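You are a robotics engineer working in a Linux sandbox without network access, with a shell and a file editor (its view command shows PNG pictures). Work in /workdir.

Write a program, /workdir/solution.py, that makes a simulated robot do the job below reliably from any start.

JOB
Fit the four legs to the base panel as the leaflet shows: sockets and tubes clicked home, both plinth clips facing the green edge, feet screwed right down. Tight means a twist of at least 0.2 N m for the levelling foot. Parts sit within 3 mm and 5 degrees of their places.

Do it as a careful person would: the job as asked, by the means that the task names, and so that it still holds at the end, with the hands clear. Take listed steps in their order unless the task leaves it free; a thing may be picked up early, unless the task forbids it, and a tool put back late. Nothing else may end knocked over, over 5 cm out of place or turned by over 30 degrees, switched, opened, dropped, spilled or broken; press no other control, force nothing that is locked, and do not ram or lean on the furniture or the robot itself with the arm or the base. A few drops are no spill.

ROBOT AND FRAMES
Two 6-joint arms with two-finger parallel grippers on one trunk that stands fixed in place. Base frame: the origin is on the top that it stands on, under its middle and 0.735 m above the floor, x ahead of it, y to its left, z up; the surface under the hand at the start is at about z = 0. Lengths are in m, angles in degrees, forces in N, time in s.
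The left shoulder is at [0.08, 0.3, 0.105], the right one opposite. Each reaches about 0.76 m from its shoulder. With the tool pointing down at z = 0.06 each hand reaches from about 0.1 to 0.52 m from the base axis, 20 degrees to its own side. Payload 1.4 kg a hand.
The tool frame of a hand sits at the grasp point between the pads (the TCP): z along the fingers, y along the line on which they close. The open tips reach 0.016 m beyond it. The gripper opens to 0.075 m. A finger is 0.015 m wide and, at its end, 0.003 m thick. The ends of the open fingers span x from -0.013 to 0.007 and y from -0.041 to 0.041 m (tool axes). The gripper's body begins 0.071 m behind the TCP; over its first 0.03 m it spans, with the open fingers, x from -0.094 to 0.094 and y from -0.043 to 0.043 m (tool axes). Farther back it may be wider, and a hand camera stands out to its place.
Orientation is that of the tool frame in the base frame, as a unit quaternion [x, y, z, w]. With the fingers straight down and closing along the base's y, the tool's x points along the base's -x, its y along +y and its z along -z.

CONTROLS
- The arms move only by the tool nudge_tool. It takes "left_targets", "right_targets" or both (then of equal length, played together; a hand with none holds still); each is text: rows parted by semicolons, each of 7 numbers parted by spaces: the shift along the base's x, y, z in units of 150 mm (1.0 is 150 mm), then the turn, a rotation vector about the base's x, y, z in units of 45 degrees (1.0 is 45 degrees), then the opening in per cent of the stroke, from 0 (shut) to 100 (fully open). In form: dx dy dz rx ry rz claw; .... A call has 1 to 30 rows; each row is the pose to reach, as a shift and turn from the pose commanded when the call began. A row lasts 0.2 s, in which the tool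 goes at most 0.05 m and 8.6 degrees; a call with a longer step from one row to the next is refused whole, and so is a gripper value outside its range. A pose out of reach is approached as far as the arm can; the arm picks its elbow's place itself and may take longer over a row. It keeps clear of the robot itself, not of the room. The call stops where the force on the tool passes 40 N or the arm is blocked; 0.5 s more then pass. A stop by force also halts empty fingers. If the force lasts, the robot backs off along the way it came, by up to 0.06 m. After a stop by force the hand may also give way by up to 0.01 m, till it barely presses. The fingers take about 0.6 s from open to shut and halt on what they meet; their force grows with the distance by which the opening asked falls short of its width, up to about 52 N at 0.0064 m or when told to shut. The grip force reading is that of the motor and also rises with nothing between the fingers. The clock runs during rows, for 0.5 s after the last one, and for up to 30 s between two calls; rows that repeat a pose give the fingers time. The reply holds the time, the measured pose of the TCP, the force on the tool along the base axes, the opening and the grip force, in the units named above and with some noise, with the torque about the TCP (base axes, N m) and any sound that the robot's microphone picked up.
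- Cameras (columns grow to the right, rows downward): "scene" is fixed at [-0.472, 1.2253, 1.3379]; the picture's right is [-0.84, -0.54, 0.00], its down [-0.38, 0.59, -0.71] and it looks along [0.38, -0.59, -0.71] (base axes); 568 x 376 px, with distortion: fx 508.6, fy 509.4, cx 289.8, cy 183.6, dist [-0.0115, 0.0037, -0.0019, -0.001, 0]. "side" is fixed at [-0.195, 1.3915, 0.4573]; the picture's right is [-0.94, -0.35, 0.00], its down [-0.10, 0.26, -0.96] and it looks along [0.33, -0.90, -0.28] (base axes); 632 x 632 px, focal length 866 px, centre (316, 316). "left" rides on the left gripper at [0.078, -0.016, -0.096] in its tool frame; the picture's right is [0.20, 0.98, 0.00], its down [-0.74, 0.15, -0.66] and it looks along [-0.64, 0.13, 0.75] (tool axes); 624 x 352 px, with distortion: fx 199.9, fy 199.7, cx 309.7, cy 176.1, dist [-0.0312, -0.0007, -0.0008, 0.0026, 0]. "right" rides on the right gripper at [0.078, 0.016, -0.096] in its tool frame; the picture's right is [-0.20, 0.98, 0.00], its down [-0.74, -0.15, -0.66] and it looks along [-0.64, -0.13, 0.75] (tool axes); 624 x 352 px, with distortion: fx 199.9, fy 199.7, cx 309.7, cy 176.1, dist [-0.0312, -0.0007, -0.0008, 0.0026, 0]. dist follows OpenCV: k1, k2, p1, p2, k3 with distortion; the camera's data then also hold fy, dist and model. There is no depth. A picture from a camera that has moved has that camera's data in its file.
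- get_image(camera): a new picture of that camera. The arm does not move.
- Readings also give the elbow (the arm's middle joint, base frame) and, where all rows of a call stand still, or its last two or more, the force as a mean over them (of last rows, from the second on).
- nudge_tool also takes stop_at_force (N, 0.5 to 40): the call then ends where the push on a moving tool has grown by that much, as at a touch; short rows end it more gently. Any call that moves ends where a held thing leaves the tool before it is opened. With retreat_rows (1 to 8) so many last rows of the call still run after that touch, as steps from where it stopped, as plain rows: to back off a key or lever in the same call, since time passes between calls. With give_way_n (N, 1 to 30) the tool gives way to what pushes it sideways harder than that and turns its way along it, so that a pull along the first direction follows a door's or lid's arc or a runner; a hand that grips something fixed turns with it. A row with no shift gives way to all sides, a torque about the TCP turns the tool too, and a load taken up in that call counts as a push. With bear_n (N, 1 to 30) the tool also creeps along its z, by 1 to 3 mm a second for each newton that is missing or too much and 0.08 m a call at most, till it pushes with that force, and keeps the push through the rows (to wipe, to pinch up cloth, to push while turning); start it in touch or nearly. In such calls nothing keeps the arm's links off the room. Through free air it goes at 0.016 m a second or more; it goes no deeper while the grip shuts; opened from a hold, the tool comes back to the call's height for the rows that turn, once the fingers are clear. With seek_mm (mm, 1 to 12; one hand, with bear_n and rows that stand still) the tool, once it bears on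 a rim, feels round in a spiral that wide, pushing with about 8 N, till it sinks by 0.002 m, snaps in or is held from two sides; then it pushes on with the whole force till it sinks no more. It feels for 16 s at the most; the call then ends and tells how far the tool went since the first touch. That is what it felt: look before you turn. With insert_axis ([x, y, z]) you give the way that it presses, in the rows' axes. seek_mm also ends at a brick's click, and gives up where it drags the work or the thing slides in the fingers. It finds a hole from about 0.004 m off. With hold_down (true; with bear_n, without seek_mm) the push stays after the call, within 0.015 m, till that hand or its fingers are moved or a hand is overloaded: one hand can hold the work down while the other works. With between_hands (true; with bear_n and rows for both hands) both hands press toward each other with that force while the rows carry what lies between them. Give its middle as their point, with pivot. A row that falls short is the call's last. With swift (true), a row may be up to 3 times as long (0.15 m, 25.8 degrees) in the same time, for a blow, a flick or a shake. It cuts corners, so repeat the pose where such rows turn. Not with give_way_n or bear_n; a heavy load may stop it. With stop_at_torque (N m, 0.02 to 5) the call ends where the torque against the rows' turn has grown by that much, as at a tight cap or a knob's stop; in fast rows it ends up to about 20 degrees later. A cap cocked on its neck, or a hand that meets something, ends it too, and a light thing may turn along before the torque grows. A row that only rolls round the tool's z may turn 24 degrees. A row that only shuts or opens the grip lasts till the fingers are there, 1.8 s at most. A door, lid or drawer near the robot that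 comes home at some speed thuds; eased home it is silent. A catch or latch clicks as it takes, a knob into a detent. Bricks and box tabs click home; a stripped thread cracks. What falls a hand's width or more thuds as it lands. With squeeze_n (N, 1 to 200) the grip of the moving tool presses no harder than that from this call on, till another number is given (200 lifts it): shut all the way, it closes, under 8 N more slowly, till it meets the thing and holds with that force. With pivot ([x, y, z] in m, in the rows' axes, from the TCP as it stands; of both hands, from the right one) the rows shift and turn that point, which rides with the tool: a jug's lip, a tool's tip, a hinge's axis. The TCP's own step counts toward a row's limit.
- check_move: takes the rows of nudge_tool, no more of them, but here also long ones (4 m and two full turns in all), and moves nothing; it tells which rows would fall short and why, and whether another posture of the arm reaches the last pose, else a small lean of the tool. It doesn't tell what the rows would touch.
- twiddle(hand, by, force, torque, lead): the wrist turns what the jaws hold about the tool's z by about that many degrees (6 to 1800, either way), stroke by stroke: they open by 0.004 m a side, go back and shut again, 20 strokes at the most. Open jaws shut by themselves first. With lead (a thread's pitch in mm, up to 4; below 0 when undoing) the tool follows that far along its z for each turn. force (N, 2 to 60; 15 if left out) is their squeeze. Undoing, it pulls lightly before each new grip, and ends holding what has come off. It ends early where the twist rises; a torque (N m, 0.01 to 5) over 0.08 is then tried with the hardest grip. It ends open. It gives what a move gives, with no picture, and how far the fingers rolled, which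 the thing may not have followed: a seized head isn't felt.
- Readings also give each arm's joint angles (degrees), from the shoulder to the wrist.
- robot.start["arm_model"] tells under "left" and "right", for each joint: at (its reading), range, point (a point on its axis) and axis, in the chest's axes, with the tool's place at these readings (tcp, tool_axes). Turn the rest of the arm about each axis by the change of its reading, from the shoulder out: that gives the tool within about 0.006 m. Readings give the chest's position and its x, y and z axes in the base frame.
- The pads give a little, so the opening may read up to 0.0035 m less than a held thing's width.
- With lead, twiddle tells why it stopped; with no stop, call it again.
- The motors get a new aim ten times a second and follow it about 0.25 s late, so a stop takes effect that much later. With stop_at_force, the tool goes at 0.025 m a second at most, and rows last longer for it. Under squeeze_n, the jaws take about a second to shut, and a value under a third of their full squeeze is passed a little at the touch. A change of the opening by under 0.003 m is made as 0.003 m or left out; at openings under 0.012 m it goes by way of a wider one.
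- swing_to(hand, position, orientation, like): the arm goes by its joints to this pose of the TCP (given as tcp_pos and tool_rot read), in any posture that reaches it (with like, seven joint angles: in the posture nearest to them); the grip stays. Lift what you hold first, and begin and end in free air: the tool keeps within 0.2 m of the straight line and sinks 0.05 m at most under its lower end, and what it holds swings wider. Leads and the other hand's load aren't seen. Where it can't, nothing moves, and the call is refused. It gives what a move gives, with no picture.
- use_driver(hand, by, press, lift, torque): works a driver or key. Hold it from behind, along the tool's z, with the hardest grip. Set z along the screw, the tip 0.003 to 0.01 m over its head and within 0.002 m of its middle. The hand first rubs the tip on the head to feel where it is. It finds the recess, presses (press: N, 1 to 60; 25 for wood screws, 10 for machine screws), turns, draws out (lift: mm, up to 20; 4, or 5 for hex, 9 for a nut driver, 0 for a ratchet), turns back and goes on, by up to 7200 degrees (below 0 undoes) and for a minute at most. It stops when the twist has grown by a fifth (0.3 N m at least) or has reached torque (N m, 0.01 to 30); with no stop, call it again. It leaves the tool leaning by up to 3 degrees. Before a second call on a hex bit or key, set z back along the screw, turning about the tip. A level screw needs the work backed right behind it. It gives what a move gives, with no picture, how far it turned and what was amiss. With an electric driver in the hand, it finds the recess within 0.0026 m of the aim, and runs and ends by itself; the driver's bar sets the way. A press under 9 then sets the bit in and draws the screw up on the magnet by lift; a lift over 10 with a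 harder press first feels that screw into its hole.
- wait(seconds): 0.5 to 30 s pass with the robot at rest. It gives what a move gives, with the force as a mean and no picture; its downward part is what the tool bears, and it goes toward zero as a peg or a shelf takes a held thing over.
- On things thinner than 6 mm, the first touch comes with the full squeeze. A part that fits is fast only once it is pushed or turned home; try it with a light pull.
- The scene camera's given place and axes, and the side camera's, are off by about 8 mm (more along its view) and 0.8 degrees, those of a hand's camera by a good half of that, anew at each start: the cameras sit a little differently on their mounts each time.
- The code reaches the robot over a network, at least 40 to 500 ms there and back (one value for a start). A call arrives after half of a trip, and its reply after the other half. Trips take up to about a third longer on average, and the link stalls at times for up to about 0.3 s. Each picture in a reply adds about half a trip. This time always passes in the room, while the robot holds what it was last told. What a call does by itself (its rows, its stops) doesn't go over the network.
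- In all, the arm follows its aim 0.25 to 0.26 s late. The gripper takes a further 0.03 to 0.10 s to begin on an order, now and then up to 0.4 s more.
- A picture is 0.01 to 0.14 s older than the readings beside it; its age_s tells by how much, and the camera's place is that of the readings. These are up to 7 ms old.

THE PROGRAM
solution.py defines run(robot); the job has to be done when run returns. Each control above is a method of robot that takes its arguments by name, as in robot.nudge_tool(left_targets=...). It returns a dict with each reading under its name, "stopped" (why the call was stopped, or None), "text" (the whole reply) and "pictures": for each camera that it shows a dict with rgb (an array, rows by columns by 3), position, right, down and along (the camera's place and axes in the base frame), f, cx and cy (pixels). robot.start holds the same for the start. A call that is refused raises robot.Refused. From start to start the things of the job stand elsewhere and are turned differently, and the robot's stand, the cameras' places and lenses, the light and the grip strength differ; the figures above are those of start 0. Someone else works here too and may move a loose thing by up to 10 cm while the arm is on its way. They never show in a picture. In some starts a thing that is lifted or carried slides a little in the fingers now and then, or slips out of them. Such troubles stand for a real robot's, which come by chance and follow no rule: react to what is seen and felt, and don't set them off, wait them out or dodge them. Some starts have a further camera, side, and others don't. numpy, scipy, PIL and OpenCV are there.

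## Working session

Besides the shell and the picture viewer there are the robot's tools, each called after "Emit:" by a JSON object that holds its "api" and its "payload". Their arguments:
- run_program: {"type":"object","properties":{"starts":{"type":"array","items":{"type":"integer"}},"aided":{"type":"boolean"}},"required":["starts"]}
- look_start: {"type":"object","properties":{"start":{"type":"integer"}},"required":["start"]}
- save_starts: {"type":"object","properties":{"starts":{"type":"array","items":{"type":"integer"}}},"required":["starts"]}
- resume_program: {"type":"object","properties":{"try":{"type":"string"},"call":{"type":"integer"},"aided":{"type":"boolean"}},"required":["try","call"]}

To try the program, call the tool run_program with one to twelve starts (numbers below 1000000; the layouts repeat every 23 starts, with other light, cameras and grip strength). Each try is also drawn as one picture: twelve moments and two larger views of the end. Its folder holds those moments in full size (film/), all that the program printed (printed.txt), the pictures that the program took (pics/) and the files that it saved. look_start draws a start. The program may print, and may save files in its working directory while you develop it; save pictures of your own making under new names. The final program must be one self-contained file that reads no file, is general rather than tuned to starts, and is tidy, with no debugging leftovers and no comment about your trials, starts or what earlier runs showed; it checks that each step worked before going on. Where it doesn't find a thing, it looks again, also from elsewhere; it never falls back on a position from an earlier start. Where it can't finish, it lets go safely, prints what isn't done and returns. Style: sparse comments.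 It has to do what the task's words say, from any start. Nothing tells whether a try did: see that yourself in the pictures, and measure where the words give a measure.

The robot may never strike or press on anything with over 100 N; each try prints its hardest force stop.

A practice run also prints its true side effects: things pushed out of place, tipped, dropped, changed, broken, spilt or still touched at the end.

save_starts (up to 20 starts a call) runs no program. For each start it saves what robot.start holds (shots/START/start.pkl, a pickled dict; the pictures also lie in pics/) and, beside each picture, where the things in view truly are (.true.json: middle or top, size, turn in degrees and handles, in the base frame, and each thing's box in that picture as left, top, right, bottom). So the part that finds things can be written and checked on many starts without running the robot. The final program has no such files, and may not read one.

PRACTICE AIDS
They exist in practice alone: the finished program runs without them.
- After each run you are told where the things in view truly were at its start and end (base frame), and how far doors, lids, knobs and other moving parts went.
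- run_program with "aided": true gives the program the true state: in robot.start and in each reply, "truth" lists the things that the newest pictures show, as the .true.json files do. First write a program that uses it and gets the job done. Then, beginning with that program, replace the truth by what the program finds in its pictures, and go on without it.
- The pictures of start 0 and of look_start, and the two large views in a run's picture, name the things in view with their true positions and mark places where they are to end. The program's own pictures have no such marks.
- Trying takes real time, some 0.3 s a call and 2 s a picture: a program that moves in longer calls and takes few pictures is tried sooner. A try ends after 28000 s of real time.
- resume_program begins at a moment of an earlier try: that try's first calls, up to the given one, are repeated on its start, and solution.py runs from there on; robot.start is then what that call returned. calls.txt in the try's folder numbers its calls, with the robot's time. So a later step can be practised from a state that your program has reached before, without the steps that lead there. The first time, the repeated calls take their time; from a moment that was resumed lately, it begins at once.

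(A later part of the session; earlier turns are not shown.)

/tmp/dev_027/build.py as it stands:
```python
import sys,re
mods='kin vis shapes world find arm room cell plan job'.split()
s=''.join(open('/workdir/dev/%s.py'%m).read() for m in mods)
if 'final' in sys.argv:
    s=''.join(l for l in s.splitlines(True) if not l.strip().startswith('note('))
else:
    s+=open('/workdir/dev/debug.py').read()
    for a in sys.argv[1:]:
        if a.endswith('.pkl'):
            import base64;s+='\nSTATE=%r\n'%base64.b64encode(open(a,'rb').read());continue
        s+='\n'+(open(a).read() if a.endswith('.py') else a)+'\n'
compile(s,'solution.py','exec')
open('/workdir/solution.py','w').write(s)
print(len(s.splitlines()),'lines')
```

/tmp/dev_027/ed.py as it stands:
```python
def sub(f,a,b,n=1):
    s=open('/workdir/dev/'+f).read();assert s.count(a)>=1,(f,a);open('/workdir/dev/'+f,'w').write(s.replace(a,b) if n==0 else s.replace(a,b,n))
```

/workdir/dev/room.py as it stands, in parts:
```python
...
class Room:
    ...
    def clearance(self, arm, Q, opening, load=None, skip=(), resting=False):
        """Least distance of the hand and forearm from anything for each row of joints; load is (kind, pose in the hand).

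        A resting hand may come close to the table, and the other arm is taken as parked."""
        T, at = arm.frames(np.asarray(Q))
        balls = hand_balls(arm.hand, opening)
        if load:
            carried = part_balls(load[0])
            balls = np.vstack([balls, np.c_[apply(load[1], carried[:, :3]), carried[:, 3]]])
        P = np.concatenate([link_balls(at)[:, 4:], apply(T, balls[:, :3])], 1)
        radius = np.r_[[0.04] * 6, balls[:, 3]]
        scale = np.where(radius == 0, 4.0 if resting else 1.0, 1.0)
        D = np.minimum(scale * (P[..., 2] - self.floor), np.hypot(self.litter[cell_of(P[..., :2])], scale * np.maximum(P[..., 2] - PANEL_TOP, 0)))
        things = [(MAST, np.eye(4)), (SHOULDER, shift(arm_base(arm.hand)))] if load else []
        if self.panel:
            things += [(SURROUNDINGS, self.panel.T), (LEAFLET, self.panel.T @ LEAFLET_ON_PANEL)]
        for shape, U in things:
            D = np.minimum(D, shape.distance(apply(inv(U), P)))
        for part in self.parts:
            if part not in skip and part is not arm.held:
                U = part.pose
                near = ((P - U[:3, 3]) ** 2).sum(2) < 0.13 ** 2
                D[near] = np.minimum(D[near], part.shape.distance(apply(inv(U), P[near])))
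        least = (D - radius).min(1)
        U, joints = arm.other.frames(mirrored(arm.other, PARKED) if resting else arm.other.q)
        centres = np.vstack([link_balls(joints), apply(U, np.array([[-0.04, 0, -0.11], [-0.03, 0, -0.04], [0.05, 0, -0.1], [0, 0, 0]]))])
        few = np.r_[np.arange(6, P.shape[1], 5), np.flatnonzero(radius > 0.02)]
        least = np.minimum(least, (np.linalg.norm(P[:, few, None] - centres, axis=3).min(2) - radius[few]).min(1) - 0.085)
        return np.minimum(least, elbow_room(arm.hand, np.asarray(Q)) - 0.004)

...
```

```bash
cd /workdir/dev && cat arm.py shapes.py
```

```text
# Moving an arm

STIFFNESS = np.array([80, 80, 80, 10, 10, 10.0])
STROKE, MOST_OVERREACH, MOST_MOVES = 0.075, 0.121, 12
SUBSETS = [[j for j in range(6) if n >> j & 1] for n in range(1, 64)]
MAST = Shape([(0.03, -0.1, 0.7), (0.052, -0.1, 0.075)])
SHOULDER = Shape([(0.04, -0.11, 0.0)], [([-0.041, -0.105, -0.11], [0.041, 0.105, -0.045])])


def link_balls(at):
    """Balls along the upper arm, the forearm, the wrist and its motor."""
    b, s, e, w, c = (at[..., i:i + 1, :] for i in range(5))
    t = np.linspace(0.25, 1, 4)[:, None]
    return np.concatenate([s + t * (e - s), e + t * (w - e), c, c - 0.058 * unit(np.cross(np.cross(EZ, s - b), c - w))], -2)


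def elbow_room(hand, Q):
    """How far each row of joints is from where the robot would stop the arm: at its own body, or with the wrist over the shoulder."""
    T, at, _ = chain(hand, Q)
    balls = np.vstack([hand_balls(hand, STROKE)[:-7:3], hand_balls(hand, STROKE)[-7:-2]])
    P, radius = apply(T, balls[:, :3]), balls[:, 3]
    s, upper = at[:, 1:2], at[:, 2:3] - at[:, 1:2]
    t = np.clip(((P - s) * upper).sum(2) / UPPER ** 2, 0, 1)
    least = (np.linalg.norm(P - s - t[..., None] * upper, axis=2) - 0.048 + 0.03 * t - radius).min(1)
    P, radius = np.concatenate([P, link_balls(at)[:, 4:]], 1), np.r_[radius, [0.04] * 6]
    for shape, origin in ((MAST, 0), *((SHOULDER, arm_base(side)) for side in SIGN)):
        least = np.minimum(least, (shape.distance(P - origin) - radius).min(1))
    outward = ((at[:, 4] - at[:, 0]) * unit(at[:, 1] - at[:, 0])).sum(1)
    return np.minimum(least, outward - 0.02)


class Halted(Exception):
    """A step did not work out."""


class Arm(Linkage):
    def __init__(self, robot, hand, belief):
        super().__init__(hand, belief)
        self.robot, self.opening, self.squeeze, self.heard = robot, STROKE, None, ''
        self.held, self.grasp, self.held_width, self.tries, self.shot = None, None, 0.0, 0, None
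        self.q = read_joints(hand, robot.start[hand + '_joint angles'])
        self.aim, self.in_step, self.low, self.other = self.q, False, False, None
        self.take(robot.start)

    def take(self, reply):
        q = read_joints(self.hand, reply[self.hand + '_joint angles'])
        T = fk(self.hand, q)
        J = point_jacobian(self.hand, q, T[:3, 3])[:3]
        q = q + J.T @ np.linalg.solve(J @ J.T + 0.25 ** 2 * np.eye(3), reply[self.hand + '_tcp_pos'] - T[:3, 3])
        step = q - self.q
        self.drift = np.abs(step).max()
        self.moved(q, np.where(np.abs(step) > 2 * DEG, np.tanh((self.aim - q) / (0.1 * DEG)),
                               np.clip(self.lean + (np.abs(step) > 0.1 * DEG) * step / (0.15 * DEG), -1, 1)))
        self.force = np.array(reply.get(self.hand + '_mean force', reply[self.hand + '_force']), float)
        self.torque = np.array(reply[self.hand + '_torque'], float)
        self.width = reply[self.hand + '_finger_gap']
        self.heard += reply['text']
        self.reply = reply

    def order(self, control, **arguments):
        try:
            return getattr(self.robot, control)(**arguments)
        except self.robot.Refused as why:
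            raise Halted('the %s arm was refused: %s' % (self.hand, why))

    def lost_hold(self):
        """Whether the held part is gone; near other things the fingers may have closed on one of those instead."""
        return self.held and self.width < max(0.4 * self.held_width, self.low * (self.grasp.width - 0.007))

    def wait(self, seconds=0.5):
        self.take(self.robot.wait(seconds=seconds))

    def swing(self, q):
        """Go by an absolute order, which also tells exactly what the arm is aiming at."""
        T = fk(self.hand, q)
        reply = self.order('swing_to', hand=self.hand, position=T[:3, 3].tolist(), orientation=Rot.from_matrix(T[:3, :3]).as_quat().tolist())
        self.aim, self.in_step = q, True
        self.take(reply)
        if reply['stopped']:
            self.lose_step()

    def lose_step(self):
        """A stop makes both arms aim at where they stand."""
        for arm in (self, self.other):
            arm.aim, arm.in_step = arm.q, False

    def resync(self):
        if not self.in_step and not self.low:
            self.swing(np.clip(self.q, LOW + DEG, HIGH - DEG))

    def play(self, aims, openings=None, **options):
        """One row for each of these joint aims."""
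        openings = [self.opening] * len(aims) if openings is None else openings
        if self.squeeze:
            options['squeeze_n'], self.squeeze = self.squeeze, None
        for i in range(0, len(aims), 30):
            before, said = self.aim, self.reply['text']
            T0, T = fk(self.hand, before), fk(self.hand, np.array(aims[i:i + 30]))
            rows = np.c_[(T[:, :3, 3] - T0[:3, 3]) / 0.15, Rot.from_matrix(T[:, :3, :3] @ T0[:3, :3].T).as_rotvec(degrees=True) / 45,
                         np.clip(np.array(openings[i:i + 30]) / STROKE * 100, 0, 100)]
            reply = self.order('nudge_tool', **{self.hand + '_targets': '; '.join(' '.join('%.5f' % v for v in r) for r in rows)}, **options)
            self.aim, self.opening = aims[i + len(T) - 1], openings[i + len(T) - 1]
            self.take(reply)
            short = re.search(r'out of reach.*?row (\d+)', reply['text'])
            if reply['stopped']:
                self.lose_step()
                raise Halted('the %s arm %s' % (self.hand, reply['stopped']))
            if short:
                self.aim, self.in_step = [before, *aims[i:]][int(short[1]) - 1], False
                raise Halted('the %s arm fell short' % self.hand)
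            if self.lost_hold():
                raise Halted('the %s slipped out' % self.held.kind)
            if 'leant on' in reply['text'] and 'leant on' not in said:
                raise Halted('the %s arm touched something' % self.hand)

    def rows(self, aims, speed=1.0):
        """Rows along straight joint paths through the aims."""
        rows, q = [], self.aim
        if not np.isfinite(aims).all():
            raise Halted('the %s arm cannot reach there' % self.hand)
        for goal in aims:
            T = fk(self.hand, np.linspace(q, goal, 41))
            turn = Rot.from_matrix(T[1:, :3, :3] @ np.swapaxes(T[:-1, :3, :3], 1, 2)).magnitude()
            most = max(np.linalg.norm(np.diff(T[:, :3, 3], axis=0), axis=1).max() / 0.048, turn.max() / (8.4 * DEG))
            rows += list(np.linspace(q, goal, 1 + max(1, int(np.ceil(40 * most / speed))))[1:])
            q = goal
        return rows

    def friction(self, q):
        """How far each joint comes to rest behind its aim."""
        weight = np.abs(weight_torque(*chain(self.hand, q)))
        return (np.array([0.27, 0.25, 0.3, 0.6, 0.6, 0.6]) + np.array([0, 0.11, 0.12, 0.45, 0, 0]) * weight) * DEG

    def slack(self, share):
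        """The present aim, eased so that no joint is about to slip."""
        band = share * self.friction(self.q)
        return self.q + np.clip(self.aim - self.q, -band, band)

    def ease(self):
        """Stop pressing on anything."""
        aim = self.slack(1.0)
        if np.abs(aim - self.aim).max() > 0.5 * DEG:
            self.play(self.rows([aim], 0.6) + [aim])

    def lead(self, path):
        """Aims that make the joints pass along the path in spite of friction."""
        steps = np.diff([self.q, *path], axis=0)
        return [np.clip(q + self.friction(q) * np.tanh(d / (0.4 * DEG)), LOW - DEG, HIGH + DEG) for q, d in zip(path, steps)]

    def follow(self, path, speed=1.0, **options):
        rows = self.rows(self.lead(path), speed)
        self.play(rows + rows[-1:], **options)

    def grip(self, opening, squeeze=None):
        self.squeeze = squeeze
        self.play([self.aim] * 2, [opening] * 2)

    def line(self, start, end, step=0.015):
        """Joint path along the straight line between two true tool poses."""
        d = twist(inv(start) @ end)
        n = int(np.ceil(max(np.linalg.norm(d[:3]) / step, np.linalg.norm(d[3:]) / (8 * DEG), 1)))
        return self.readings_for(np.array([start @ nudge(d * k / n) for k in range(1, n + 1)]))

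    def jacobian_at(self, point):
        return point_jacobian(self.hand, self.angles(), apply(inv(self.stand()), point))

    def slide(self, goal, speed=0.4):
        self.follow(self.line(self.pose, goal), speed)

    def lift(self, goal):
        """Slide up to the goal or, where that is out of reach, rise as high with the shoulder alone."""
        path, T = self.line(self.pose, goal), self.pose
        if margin(path).min() < 0:
            path = [self.q + (goal[2, 3] - T[2, 3]) / self.jacobian_at(T[:3, 3])[2, 1] * np.eye(6)[1]]
        self.follow(path, 0.4)

    def align(self, frame, goal, tolerance, hover=None, tries=MOST_MOVES):
        """Bring a frame of the hand to the goal, moving the few joints that do it best; gives the number of moves.

        With hover it stays that much higher, at the place from which the shoulder alone lowers it onto the goal."""
        W = adjoint(pose(goal[:3, :3].T)) / tolerance[:, None]
        for moves in range(tries):
            T = self.pose @ frame
            e, J = np.r_[goal[:3, 3] - T[:3, 3], twist(goal @ inv(T))[3:]], self.jacobian_at(T[:3, 3])
            if hover:
                slide = J[:, 1] / J[2, 1] - np.eye(6)[2]
                e, J = e - slide * e[2] + hover * np.eye(6)[2], J - np.outer(slide, J[2])
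            e, J = W @ e, W @ J
            note('  align', e, (self.aim - self.q) / DEG)
            if (np.abs(e) < [1, 1, 1, 1.5, 1.5, 1.2]).all():
                return moves
            options = []
            for joints in SUBSETS:
                A = J[:, joints]
                d = np.linalg.solve(A.T @ A + np.eye(len(joints)) / (4 * DEG) ** 2, A.T @ e)
                options.append((((e - A @ d) ** 2).sum() + ((A * 0.17 * DEG) ** 2).sum() + ((d / (4 * DEG)) ** 2).sum(), joints, d))
            _, joints, d = min(options, key=lambda o: o[0])
            lag, band = self.aim - self.q, self.friction(self.q)
            aim = self.slack(0.4)
            aim[joints] = self.q[joints] + d + np.sign(d) * np.clip(np.sign(d) * lag[joints], band[joints], 2.2 * band[joints])
            if margin(aim) < -DEG:
                break
            self.play(self.rows([aim]) + [aim])
        return tries

    def sink(self, point, depth):
        """Lower the point with the shoulder alone."""
        aim = self.slack(0.25)
        self.play([aim])
        aim = aim.copy()
        aim[1] = self.q[1] - depth / self.jacobian_at(point)[2, 1] + self.friction(self.q)[1]
        self.play(self.rows([aim], 0.1) + [aim] * 2)

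    def pushing(self, q, point, force):
        """The aim at which the joints, standing at q, press with this force at the point."""
        _, at, axes = chain(self.hand, q + self.sag(q))
        return q + np.cross(axes, apply(inv(self.stand()), point)[..., None, :] - at) @ force / STIFFNESS

    def can_press(self, Q, point, force):
        return self.allowed(self.pushing(Q, point, -force * EZ), Q, MOST_OVERREACH - 0.008)

    def bear(self, q, point, force, speed=0.2):
        """Press down toward the joints q, but no harder than the robot allows; gives the force that was asked."""
        aims = np.linspace(self.q, self.pushing(q, point, -force * EZ), 41)
        k = np.flatnonzero(self.allowed(aims, self.q)).max(initial=0)
        self.play(self.rows([aims[k]], speed) + [aims[k]] * 2)
        return force * k / 40

    def allowed(self, aims, q, most=MOST_OVERREACH):
        """Which aims the robot accepts while the joints are held at q."""
        near = np.linalg.norm(fk(self.hand, aims)[:, :3, 3] - fk(self.hand, q)[..., :3, 3], axis=1) < most
        return near & (elbow_room(self.hand, aims) > 0.002) & (margin(aims) > -1.5 * DEG)

    def look(self):
        for _ in range(3):
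            self.wait()
            if self.drift < 0.17 * DEG:
                break
        shot = Shot(self.robot.get_image(camera=self.hand)['pictures'][self.hand])
        shot.arm, shot.joints = self, (self.q, self.lean)
        unsure = np.sqrt(np.diag(self.belief.P)[self.slot][self.MOUNT][:3].max())
        for P in (finger_points(self.width, -1), finger_points(self.width, 1), rail_points(self.width) - [0, 0, 0.008]):
            shot.hide(apply(inv(self.mount), P), int(2 + 2500 * unsure))
        self.shot = shot
        return shot


class Panel(Shape):
    """Origin in the middle of the top face; the green edge is at -x."""
    holes = np.array([[x, y, 0] for x in (-0.09, 0.09) for y in (-0.085, 0.085)])
    bias = 0.0

    def __init__(self):
        green, back, side = -0.126, 0.14, 0.132
        super().__init__(boxes=[([-back, -side, -0.018], [back, side, 0])])
        c = ring(20)
        parts = [stroke([green, -side, 0], [green, side, 0], 70, EX), stroke([back, -side, 0], [back, side, 0], 60, -EX)]
        parts += [stroke([green, s * side, 0], [back, s * side, 0], 60, -s * EY) for s in (-1, 1)]
        parts += [(h + 0.0077 * c, np.cross(EZ, c), c) for h in self.holes]
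        self.lines = [np.vstack(v).astype(float) for v in zip(*parts)]

    def edges(self, eye, step):
        return self.lines


class Clip(Shape):
    """Origin in the middle of the ring; the plate faces +x. It is grey, and its top face is the brightest."""
    bias, contrast, bore, dark = 0.0, 0.05, 0.0178, False

    def __init__(self, rim=0.0213, neck=0.007, inner=0.031, outer=0.035, wing=0.0235, top=0.009):
        super().__init__([(rim, -top, top)], [([rim - 0.002, -neck, -top], [inner, neck, top]), ([inner, -wing, -top], [outer, wing, top])])
        c = ring(30)
        k = c[(c[:, 0] < 0) | (np.abs(c[:, 1]) * rim > neck + 0.002)]
        parts = [(self.bore * c, np.cross(EZ, c), c), (rim * k, np.cross(EZ, k), -k), stroke([outer, -wing, 0], [outer, wing, 0], 14, -EX)]
        for s in (-1, 1):
            parts += [stroke([inner, s * (neck + 0.001), 0], [inner, s * wing, 0], 5, EX), stroke([rim, s * neck, 0], [inner, s * neck, 0], 4, -s * EY)]
        self.lines = [np.vstack(v).astype(float) for v in zip(*parts)]

    def edges(self, eye, step):
        (rim, _, top), (low, high) = self.cylinders[0], self.boxes[1]
        P, T, N = self.lines
        facing = (((eye - P) * N).sum(1) < 0)[:, None]
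        parts = [(P + top * EZ, T, N * facing), ((P - top * EZ)[facing[:, 0]], T[facing[:, 0]], 0 * N[facing[:, 0]])]
        corners = [np.array([x, y, 0]) for x in (low[0], high[0]) for y in (low[1], high[1])]
        corners += [rim * rz(np.arctan2(eye[1], eye[0]) + s * np.arccos(min(rim / np.hypot(*eye[:2]), 1)))[:, 0] for s in (-1, 1)]
        parts += [stroke(c - 0.8 * top * EZ, c + 0.8 * top * EZ, 5, 0 * EZ) for c in corners if np.hypot(*eye[:2]) > 0.4 * eye[2]]
        P, T, N = (np.vstack(v) for v in zip(*parts))
        free = self.depth(eye, P - eye, -0.0001) > 1
        return P[free], T[free], N[free]


SHAPES = {'panel': Panel(), 'clip': Clip(),
          'socket': Shape([(0.007, -0.022, -0.010), (0.029, -0.010, -0.0055), (0.0215, -0.0055, 0.022)]),
          'tube': Shape([(0.017, -0.0535, 0.02), (0.0151, 0.02, 0.0535)]),
          'foot': Shape([(0.0205, -0.021, 0.009), (0.0287, 0.009, 0.021)])}
```

```bash
cd /workdir/dev && export OMP_NUM_THREADS=1 OPENBLAS_NUM_THREADS=1 && python3 build.py && (timeout 500 python3 t13.py tube > /tmp/t13_tube_old.txt 2>&1 &) ; sleep 5; cp room.py /tmp/room_before.py; cat off.py; python3 - <<'E'
from ed import sub
sub('room.py',"radius = np.r_[[0.04] * 6, balls[:, 3]]\n        scale","radius = np.r_[[0.04] * 5, 0.047, balls[:, 3]]\n        scale")
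E
python3 build.py; timeout 500 python3 t13.py tube > /tmp/t13_tube_new.txt 2>&1; paste -d'\n' /tmp/t13_tube_old.txt /tmp/t13_tube_new.txt
```

```text
2214 lines
import sys,json,glob,time,pickle
for f in 'kin vis shapes world find arm room cell plan job'.split(): exec(compile(open('/workdir/dev/%s.py'%f).read(),'/workdir/dev/%s.py'%f,'exec'))
np.set_printoptions(linewidth=220,suppress=True,precision=2)
def note(*a): pass
KIND={'leg socket':'socket','leg tube':'tube','levelling foot':'foot','plinth clip':'clip'}
PANEL={**{s:(.365,.065) for s in (3,7,9,13,17,18,22)},14:(.365,-.035),2:(.315,.115)}
def things(s):
    T=[]
    for f in sorted(glob.glob(f'/workdir/shots/{s}/pics/*.true.json')):
        for t in json.load(open(f))['things']:
            if t['name'] in KIND and not any(u['name']==t['name'] and u['centre']==t['centre'] for u in T): T.append(t)
    return T
class R: start=pickle.load(open('/workdir/shots/0/start.pkl','rb'))
def scene(s,seed=0):
    job=Job(R);rng=np.random.default_rng(seed);job.floor=0
    job.panel=Thing('panel',shift([*PANEL.get(s,(.365,.165)),.018]));job.belief.join(job.panel,spread(.001,.001,.1,.1))
    for t in things(s):
        k=KIND[t['name']];c=np.array(t['centre']);yaw=t['yaw']*DEG
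        if k=='socket': yaw=rng.uniform(0,6.3) if seed or s not in (0,8,10) else {0:-167,8:160,10:177}[s]*DEG
        Rm=rz(yaw)@ry(t['tilt']*DEG)
        if k=='clip': Rm=rz(yaw-np.pi/2);c=c-0.007*Rm[:,0]
        job.add(k,pose(Rm,c))
    for a in job.arms: a.q=mirrored(a,PARKED)
    return job
def state(run,n):
    src=open('/workdir/dev/debug.py').read()
    exec(src.split('def note')[0]+'def freeze'+src.split('def freeze')[1].split('class Tap')[0]+'\nJOB=Job\nnp.set_printoptions(precision=3)',globals())
    a,b=run.split('_')
    return thaw(open('/workdir/runs/%03d_start%s/state%04d.pkl'%(int(a),b,n),'rb').read(),R)
2214 lines
0  | l60 3+3 | r-90 2+R12 | r-45 0+4 | l15 0+0 9s
0  | l60 3+3 | r-90 2+R12 | r-45 0+4 | l15 0+0 10s
1  | r60 2+3 | l70 2+2 | r-45 0+4 | l-45 1+2 5s
1  | r60 2+3 | l70 2+2 | r-45 0+4 | l-45 1+2 5s
2  | r70 1+3 | l-55 4+3 | l-45 0+2 | l-45 0+3 5s
2  | r70 1+3 | l-55 4+3 | l-45 0+2 | l-45 0+3 5s
3  | r60 1+3 | l90 2+R13 | r60 1+2 | l-70 2+4 9s
3  | r60 1+3 | l90 2+R13 | r60 1+2 | l-70 2+4 9s
4  | r60 1+3 | l-45 0+3 | l-45 0+2 | l-45 0+2 5s
4  | r60 1+3 | l-45 0+3 | l-45 0+2 | l-45 0+2 5s
5  | r-45 1+5 | l70 2+2 | r60 1+2 | l-55 1+2 5s
5  | r-45 1+5 | l70 2+2 | r60 1+2 | l-55 1+2 5s
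6  | l-55 2+4 | l70 4+2 | r70 9+3 | l-45 0+2 9s
6  | l-55 2+4 | l70 4+2 | r70 9+3 | l-45 0+2 9s
7  | r-55 1+4 | l30 0+1 | r70 2+2 | l-45 0+2 5s
7  | r-55 1+4 | l30 0+1 | r70 2+2 | l-45 0+2 5s
8  | r-45 0+5 | l30 0+0 | l60 1+2 | l90 2+R12 8s
8  | r-45 0+5 | l30 0+0 | l60 1+2 | l90 2+R12 9s
9  | r90 2+R13 | l70 2+3 | r60 2+2 | l90 2+R12 11s
9  | r90 2+R13 | l70 2+3 | r60 2+2 | l90 2+R12 11s
10  | r-45 0+5 | l70 2+3 | r60 1+2 | l-55 1+2 5s
10  | r-45 0+5 | l70 2+3 | r60 1+2 | l-55 1+2 5s
11  | r-45 0+5 | l90 3+R12 | l90 2+R12 | l-45 1+2 11s
11  | r-45 0+5 | l90 3+R12 | l90 2+R12 | l-45 1+2 11s
12  | l-45 0+4 | l70 2+2 | r115 2+R12 | l-45 0+2 8s
12  | l-45 0+4 | l70 2+2 | r115 2+R12 | l-45 0+2 9s
13  | r-55 1+4 | l70 10+3 | r90 4+R12 | l70 3+2 12s
13  | r-55 1+4 | l70 10+3 | r90 4+R12 | l70 3+2 13s
14  | r-45 0+4 | l-45 0+4 | r-45 0+2 | l-45 0+3 6s
14  | r-45 0+4 | l-45 0+4 | r-45 0+2 | l-45 0+3 6s
15  | r-45 3+5 | l60 1+2 | r-125 3+R12 | l115 2+R12 14s
15  | r-45 3+5 | l60 1+2 | r-125 3+R12 | l115 2+R12 13s
16  | r-55 9+5 | l-45 0+3 | l-45 1+2 | l-55 7+2 9s
16  | r-55 9+5 | l-45 0+3 | l-45 1+2 | l-55 7+2 10s
17  | r70 2+3 | l-45 0+4 | r-45 0+3 | l-70 6+4 5s
17  | r70 2+3 | l-45 0+4 | r-45 0+3 | l-70 6+4 5s
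18  | r-55 1+4 | l-45 2+4 | r90 2+R12 | l-55 1+2 9s
18  | r-55 1+4 | l-45 2+4 | r90 2+R12 | l-55 1+2 9s
19  | r60 1+3 | l30 0+0 | l15 0+0 | l115 3+R12 9s
19  | l30 0+1 | l15 0+0 | r60 1+2 | l115 3+R12 9s
20  | r70 2+4 | l90 2+R12 | l60 1+2 | l-45 0+2 9s
20  | r70 2+4 | l90 2+R12 | l60 1+2 | l-45 0+2 9s
21  | r70 2+4 | l60 1+2 | r60 1+2 | l90 2+R12 8s
21  | r70 2+4 | l60 1+2 | r60 1+2 | l90 2+R12 8s
22  | r-70 10+12 | l70 3+3 | r60 1+2 | l-45 0+2 8s
22  | r-90 7+R13 | l70 3+3 | r60 1+2 | l-45 0+2 8s
```

```bash
cd /workdir/dev && cat vis.py world.py
```

```text
# Shapes and pictures

class Shape:
    """A union of upright cylinders (r, z0, z1) and boxes (low, high)."""
    bias, contrast, bore, dark = 0.15, 0.15, 0.0, True

    def __init__(self, cylinders=(), boxes=()):
        self.cylinders, self.boxes = cylinders, [np.array(b, float) for b in boxes]

    def depth(self, eye, D, grow=0.0):
        """Where the rays eye + t D enter the shape; inf if they miss it."""
        best = np.full(len(D), np.inf)
        D = np.where(np.abs(D) < 1e-9, 1e-9, D)
        a, b = D[:, 0] ** 2 + D[:, 1] ** 2, D[:, 0] * eye[0] + D[:, 1] * eye[1]
        for r, z0, z1 in self.cylinders:
            disc = b * b - a * (eye[0] ** 2 + eye[1] ** 2 - (r + grow) ** 2)
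            root = np.sqrt(np.maximum(disc, 0))
            ta, tb = (z0 - grow - eye[2]) / D[:, 2], (z1 + grow - eye[2]) / D[:, 2]
            near, far = np.maximum((-b - root) / a, np.minimum(ta, tb)), np.minimum((root - b) / a, np.maximum(ta, tb))
            if self.bore:
                root = np.sqrt(np.maximum(b * b - a * (eye[0] ** 2 + eye[1] ** 2 - (self.bore - grow) ** 2), 0))
                near = np.where(np.abs(a * near + b) < root, (root - b) / a, near)
            best = np.where((disc > 0) & (near < far) & (far > 0), np.minimum(best, near), best)
        for lo, hi in self.boxes:
            ta, tb = (lo - grow - eye) / D, (hi + grow - eye) / D
            near, far = np.minimum(ta, tb).max(1), np.maximum(ta, tb).min(1)
            best = np.where((near < far) & (far > 0), np.minimum(best, near), best)
        return best

    def distance(self, P):
        """Signed distance of points to the shape."""
        r = np.hypot(P[..., 0], P[..., 1])
        sides = [np.stack([r - radius, np.maximum(z0 - P[..., 2], P[..., 2] - z1)], -1) for radius, z0, z1 in self.cylinders]
        sides += [np.maximum(lo - P, P - hi) for lo, hi in self.boxes]
        return np.min([np.linalg.norm(np.maximum(d, 0), axis=-1) + np.minimum(d.max(-1), 0) for d in sides], 0)

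    def edges(self, eye, step):
        """Outline points, their tangents and the direction to the brighter side, which is zero where it may be either.

        A long wall seen nearly along its length mirrors its surroundings and is left out."""
        P, T, N = [], [], []
        d = np.hypot(eye[0], eye[1])
        for r, z0, z1 in self.cylinders:
            c = ring(int(np.clip(2 * np.pi * r / step, 10, 90)))
            facing = c @ eye > r
            wall = d - r > 0.2 * abs(eye[2] - (z0 + z1) / 2) * (z1 - z0 > 0.032)
            for z, up in ((z0, -1), (z1, 1)):
                k = c[~facing if up * (eye[2] - z) > 0 else facing & wall]
                P.append(r * k + z * EZ), T.append(np.cross(EZ, k)), N.append(k + up * EZ)
            if wall:
                n = max(1, int((z1 - z0) / step))
                zs = z0 + (z1 - z0) * (np.arange(n) + 0.5) / n
                for s in (-1, 1):
                    k = rz(np.arctan2(eye[1], eye[0]) + s * np.arccos(r / d))[:, 0]
                    P.append(r * k + zs[:, None] * EZ), T.append(np.tile(EZ, (n, 1))), N.append(np.tile(k, (n, 1)))
        P, T, N = np.vstack(P), np.vstack(T), np.vstack(N)
        side = unit(np.cross(T, P - eye))
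        side *= np.sign((side * N).sum(1))[:, None]
        free = np.isinf(self.depth(eye, P + 0.0002 * side - eye)) & np.isinf(self.depth(eye, P + 0.6 * step * side - eye))
        return P[free], T[free], side[free]


def stroke(a, b, n, bright):
    a, b = np.array(a, float), np.array(b, float)
    s = (np.arange(n)[:, None] + 0.5) / n
    return a + (b - a) * s, np.tile(unit(b - a), (n, 1)), np.tile(bright, (n, 1))


class Shot:
    def __init__(self, pic):
        self.rgb = pic['rgb']
        self.f, self.c = np.array([pic['f'], pic.get('fy', pic['f'])]), np.array([pic['cx'], pic['cy']])
        self.dist = np.array(pic.get('dist', np.zeros(5)), float)
        self.gray = self.rgb.astype(np.float32).mean(2)
        self.gray /= np.percentile(self.gray, 80)
        self.h, self.w = self.gray.shape
        self.hidden = np.zeros((self.h, self.w), np.uint8)
        self.slopes = {}

    def project(self, Q):
        xy = Q[..., :2] / np.maximum(Q[..., 2:], 1e-3)
        x, y = xy[..., 0], xy[..., 1]
        k1, k2, p1, p2, k3 = self.dist
        r2 = np.minimum(x * x + y * y, 5.0)
        k = 1 + r2 * (k1 + r2 * (k2 + r2 * k3))
        return np.stack([x * k + 2 * p1 * x * y + p2 * (r2 + 2 * x * x), y * k + p1 * (r2 + 2 * y * y) + 2 * p2 * x * y], -1) * self.f + self.c

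    def rays(self, uv):
        uv = np.asarray(uv, float).reshape(-1, 2)
        Q = np.c_[(uv - self.c) / self.f, np.ones(len(uv))]
        for _ in range(8):
            Q[:, :2] += (uv - self.project(Q)) / self.f
        return Q

    def sees(self, Q, border=3):
        uv = self.project(Q)
        ok = (Q[:, 2] > 0.02) & (uv >= border).all(1) & (uv[:, 0] < self.w - 1 - border) & (uv[:, 1] < self.h - 1 - border)
        i = np.where(ok[:, None], uv + 0.5, 0).astype(int)
        return ok & (self.hidden[i[:, 1], i[:, 0]] == 0)

    def hide(self, Q, pixels):
        """Mask the convex hull of points in the camera's frame."""
        hull = [cv2.convexHull(self.project(Q[Q[:, 2] > 0.01]).astype(np.int32))]
        cv2.fillPoly(self.hidden, hull, 1)
        cv2.polylines(self.hidden, hull, True, 1, 2 * pixels)

    def slope(self, sigma):
        """Gradient of the root of the brightness, about 1 across an edge of full contrast."""
        if sigma not in self.slopes:
            g = cv2.GaussianBlur(np.sqrt(self.gray), (0, 0), sigma)
            gy, gx = np.gradient(g)
            self.slopes[sigma] = np.dstack([gx, gy]) * np.float32(2.5 * np.hypot(sigma, 0.8)) * (self.hidden == 0)[..., None]
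        return self.slopes[sigma]


class Edges:
    """Edge points in the camera's frame, with how a small motion of them in that frame shows in the picture."""

    def __init__(self, shot, Q, T, N):
        self.shot, self.Q = shot, Q
        self.uv = shot.project(Q)
        A = np.stack([(shot.project(Q + 1e-6 * e) - self.uv) / 1e-6 for e in np.eye(3)], 2)
        t = unit(np.einsum('nij,nj->ni', A, T))
        n = np.stack([-t[:, 1], t[:, 0]], 1)
        self.n, self.either = np.where(np.einsum('ni,nij,nj->n', n, A, N)[:, None] < 0, -n, n), ~N.any(1)
        self.flow = np.concatenate([A, np.cross(Q[:, None, :], A)], 2)
        self.J = np.einsum('ni,nij->nj', self.n, self.flow)

    def group(self, L, most, contrast):
        few = slice(None, None, 1 + len(self.Q) // most)
        return self.shot, self.uv[few], self.n[few] / contrast, self.either[few], self.flow[few] @ L

    def find(self, reach, least=0.02):
        """Offset along the normal to the best rise in brightness, and its height."""
        s = np.arange(-reach - 1.5, reach + 1.6, 0.5)
        t = np.stack([-self.n[:, 1], self.n[:, 0]], 1)
        line = self.uv[:, None, :] + s[None, :, None] * self.n[:, None, :]
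        v = sum(cv2.remap(self.shot.gray, (line + k * t[:, None, :]).astype(np.float32), None, cv2.INTER_LINEAR, borderMode=cv2.BORDER_REPLICATE) for k in (-0.8, 0, 0.8)) / 3
        g = v[:, 4:] + v[:, 3:-1] - v[:, 1:-3] - v[:, :-4]
        s, g = s[2:-2], np.where(self.either[:, None], np.abs(g), g)
        peak = (g[:, 1:-1] >= g[:, 2:]) & (g[:, 1:-1] > g[:, :-2])
        k = (np.sqrt(np.maximum(g[:, 1:-1], 0)) * peak * np.exp(-0.5 * (s[1:-1] / reach) ** 2)).argmax(1) + 1
        i = np.arange(len(k))
        a, b, c = g[i, k - 1], g[i, k], g[i, k + 1]
        off = s[k] + 0.25 * np.clip((a - c) / np.minimum(a - 2 * b + c, -1e-9), -1, 1)
        return off, np.where(peak[i, k - 1] & (b > 2 * least), b / 2, 0)


def outline(shot, shape, X, others=(), pixels=2.5):
    """Edges of the shape at pose X in the camera's frame that the others leave clear."""
    eye = inv(X)[:3, 3]
    P, T, N = shape.edges(eye, pixels * np.linalg.norm(eye) / shot.f[0])
    Q = apply(X, P)
    ok = shot.sees(Q)
    for other, Y in others:
        if ok.any():
            Z = inv(Y)
            depth = other.depth(Z[:3, 3], Q[ok] @ Z[:3, :3].T, 2.0 * np.linalg.norm(Z[:3, 3]) / shot.f[0])
            ok[ok] = np.isinf(depth) if other.dark == shape.dark else depth > 1
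    return Edges(shot, Q[ok], T[ok] @ X[:3, :3].T, N[ok] @ X[:3, :3].T)


def search(groups, rng, count=1500):
    """The standard-normal x for which edges lie best on the pictures'; a group is (shot, uv, normals, either, shift per x)."""
    k = groups[0][-1].shape[2]
    reach = np.mean([np.sqrt((flow ** 2).sum((1, 2)).mean()) for *_, flow in groups])
    total = sum(len(group[1]) for group in groups)
    mean, root = np.zeros(k), np.eye(k)
    for sigma in [s for s in (5, 3.5, 2.5, 1.7, 1.2, 1.2) if s < max(reach / 2, 1.3)]:
        x = (mean + rng.standard_normal((count, k)) @ root.T).astype(np.float32)
        x[0] = mean
        score = -0.002 * (x * x).sum(1)
        for shot, uv, n, either, flow in groups:
            p = uv.astype(np.float32) + (x @ flow.reshape(-1, k).T.astype(np.float32)).reshape(count, -1, 2)
            g = cv2.remap(shot.slope(sigma), p, None, cv2.INTER_LINEAR) * n.astype(np.float32)
            g = np.tanh(g[..., 0] + g[..., 1])
            score += np.where(either, 1.3 * np.abs(g) - 0.3, g).sum(1) / total
        top = x[np.argsort(-score)[:max(8, count // 40)]]
        mean = top[:4].mean(0)
        root = 1.2 * np.linalg.cholesky((top - mean).T @ (top - mean) / len(top) + 1e-4 * np.eye(k))
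    return mean, score.max()


# What is known of the arms and the parts

class Belief:
    """One covariance over the errors of both arms' geometry and of the places of all things."""
    size = 80 + 6 * 40

    def __init__(self):
        self.P = np.zeros((self.size, self.size))
        self.members = []

    def join(self, member, sigma):
        taken = np.zeros(self.size + 1, bool)
        for m in self.members:
            taken[m.slot] = True
        start = next(i for i in range(self.size) if not taken[i:i + len(sigma)].any())
        member.slot, member.belief = slice(start, start + len(sigma)), self
        self.members.append(member)
        self.reset(member.slot, sigma)

    def reset(self, slot, sigma):
        self.P[slot], self.P[:, slot] = 0, 0
        self.P[slot, slot] = np.diag(np.square(sigma))

    def learn(self, A, H, g):
        """Take in a measurement of A @ error, with information matrix H and gradient g."""
        PA = self.P @ A.T
        M = np.linalg.inv(np.eye(len(H)) + H @ A @ PA)
        self.P -= PA @ M @ H @ PA.T
        self.P = (self.P + self.P.T) / 2
        step = PA @ M @ g
        for m in self.members:
            m.correct(step[m.slot])


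def spread(xy, z, tilt, yaw):
    return np.array([xy, xy, z, tilt * DEG, tilt * DEG, yaw * DEG])


class Thing:
    """A part, placed in the frame of its parent: the room (None), another thing or a hand."""

    def __init__(self, kind, T, parent=None):
        self.kind, self.shape, self.T, self.parent, self.below = kind, SHAPES[kind], T, parent, []

    @property
    def pose(self):
        return self.T if self.parent is None else self.parent.pose @ self.T

    def correct(self, d):
        if d.any():
            self.T = pose(nudge(d)[:3, :3] @ self.T[:3, :3], self.T[:3, 3] + d[:3])

    def jacobian(self):
        J = np.zeros((6, Belief.size)) if self.parent is None else self.parent.jacobian()
        J[:, self.slot] = adjoint((np.eye(4) if self.parent is None else self.parent.pose) @ shift(self.T[:3, 3]))
        return J

    def unrest(self):
        """How far a part that lies loose may be from its guessed pose."""
        return spread(0.003, 0.0004, 1.5 if 0.1 < abs(self.T[2, 2]) < 0.98 else 0.3, 5)

    def loosen(self, sigma):
        self.belief.P[self.slot, self.slot] += np.diag(np.square(sigma))

    def attach(self, parent):
        """From now on the thing moves with this parent."""
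        before, T = self.jacobian(), self.pose
        self.parent, self.T = parent, T if parent is None else inv(parent.pose) @ T
        after = self.jacobian()
        own = after[:, self.slot].copy()
        after[:, self.slot] = 0
        A, P = np.linalg.solve(own, before - after), self.belief.P
        rows = A @ P
        P[self.slot], P[:, self.slot] = rows, rows.T
        P[self.slot, self.slot] = rows @ A.T

    def bind(self, rows, misses, sigmas):
        """Take it as measured that rows @ (shift and turn in the parent's frame) = misses."""
        A = np.zeros((len(rows), Belief.size))
        A[:, self.slot] = rows
        H = np.diag(np.array(sigmas) ** -2.0)
        self.belief.learn(A, H, H @ misses)


class Linkage:
    """Where a hand and its camera truly are, given the joint readings."""
    OFFSET, LASH, FLEX, JITTER, BASE, MOUNT = (slice(a, b) for a, b in ((0, 6), (6, 12), (12, 18), (18, 24), (24, 30), (30, 36)))
    JITTER_SIGMA = np.array([0.06, 0.05, 0.05, 0.1, 0.08, 0.08]) * DEG

    def __init__(self, hand, belief):
        self.hand = hand
        self.x = np.r_[np.zeros(6), np.array([-0.14, -0.04, -0.02, -0.02, -0.08, -0.05, 0, 0.04, 0.05, 0.45, 0.45, 0]) * DEG,
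                       np.zeros(18)]
        self.doubt = np.r_[np.array([0.8, 0.8, 0.8, 2.2, 1.6, 3, *[0.05] * 6, 0, 0.03, 0.03, 0.25, 0.25, 0]) * DEG,
                           self.JITTER_SIGMA, spread(0.006, 0.003, 0.8, 0), spread(0.003, 0.003, 0.3, 0.3)]
        belief.join(self, self.doubt)
        self.q, self.lean, self.load = np.zeros(6), np.zeros(6), np.zeros(6)

    def correct(self, d):
        self.x += d

    def moved(self, q, lean):
        self.q, self.lean = q, lean
        self.x[self.JITTER] = 0
        self.belief.reset(slice(self.slot.start + self.JITTER.start, self.slot.start + self.JITTER.stop), self.JITTER_SIGMA)

    def stand(self):
        b = shift(arm_base(self.hand))
        return b @ nudge(self.x[self.BASE]) @ inv(b)

    def sag(self, q):
        return self.x[self.OFFSET] + self.x[self.FLEX] * weight_torque(*chain(self.hand, q))

    def angles(self):
        return self.q + self.sag(self.q) + self.x[self.LASH] * self.lean + self.x[self.JITTER] + self.x[self.FLEX] * self.load

    @property
    def pose(self):
        return self.stand() @ fk(self.hand, self.angles())

    @property
    def mount(self):
        return camera_mount(self.hand) @ nudge(self.x[self.MOUNT])

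    @property
    def camera(self):
        return self.pose @ self.mount

    def readings_for(self, T):
        """The joint readings at which the tool truly is at T."""
        q = ik(self.hand, inv(self.stand()) @ T)
        return q - self.sag(q - self.x[self.OFFSET])

    def frames(self, q):
        """The true tool pose and joint places for the readings q."""
        T, at, _ = chain(self.hand, q + self.sag(q))
        return self.stand() @ T, apply(self.stand(), at)

    def jacobian(self, camera=False):
        T, at, axes = chain(self.hand, self.angles())
        turn = adjoint(self.stand()) @ np.r_[np.cross(at, axes).T, axes.T]
        J = np.zeros((6, Belief.size))
        J[:, self.slot] = np.c_[turn, turn * self.lean, turn * (weight_torque(T, at, axes) + self.load), turn,
                                adjoint(shift(arm_base(self.hand))), adjoint(self.camera) * camera]
        return J


def covariance_root(S):
    w, V = np.linalg.eigh(S)
    return V * np.sqrt(np.maximum(w, 0))


class Fit:
    """The best match of a thing's outline in one picture, within what is known of its place."""

    def __init__(self, shot, link, thing, others, rng):
        self.quality, self.count, self.sound = 0.0, 0, False
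        C = inv(link.camera)
        X = C @ thing.pose
        rest = [(o.shape, C @ o.pose) for o in others]
        e = outline(shot, thing.shape, X, rest)
        if len(e.Q) < 12:
            return
        self.A = adjoint(C) @ (thing.jacobian() - link.jacobian(camera=True))
        S = self.A @ link.belief.P @ self.A.T
        L = covariance_root(S)
        z = np.zeros(6)
        if ((e.J @ L) ** 2).sum(1).mean() > 1.3 ** 2:
            z = L @ search([e.group(L, 70, thing.shape.contrast)], rng)[0]
        for reach, scale in ((3.0, 1.5), (2.5, 1.0), (2.0, 0.7), (2.0, 0.6)):
            e = outline(shot, thing.shape, nudge(z) @ X, rest)
            if len(e.Q) < 12:
                return
            off, rise = e.find(reach)
            off += thing.shape.bias
            w = np.minimum(rise / 0.12, 1) ** 2 / (1 + (off / scale) ** 2) ** 2
            w /= 0.3 ** 2 * (1 + w.sum() / 30)
            J = np.c_[e.J, np.ones(len(w))]
            H, g = J.T @ (J * w[:, None]), J.T @ (w * off)
            H[6, 6] += 1 / 0.15 ** 2
            self.H = H[:6, :6] - np.outer(H[:6, 6], H[:6, 6]) / H[6, 6]
            self.g = g[:6] - H[:6, 6] * g[6] / H[6, 6] + self.H @ z
            pull = np.linalg.solve(np.eye(6) + self.H @ S, self.g)
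            last, z = z, S @ pull
        good = (rise > 0.04) & (np.abs(off - e.J @ (z - last)) < 0.8)
        self.edges, self.good, self.count, self.quality, self.surprise = e, good, len(good), good.mean(), np.sqrt(max(pull @ z, 0))
        self.sound = self.count > (30 if thing.kind == 'panel' else 15) and self.quality > 0.6 and self.surprise < 5
```

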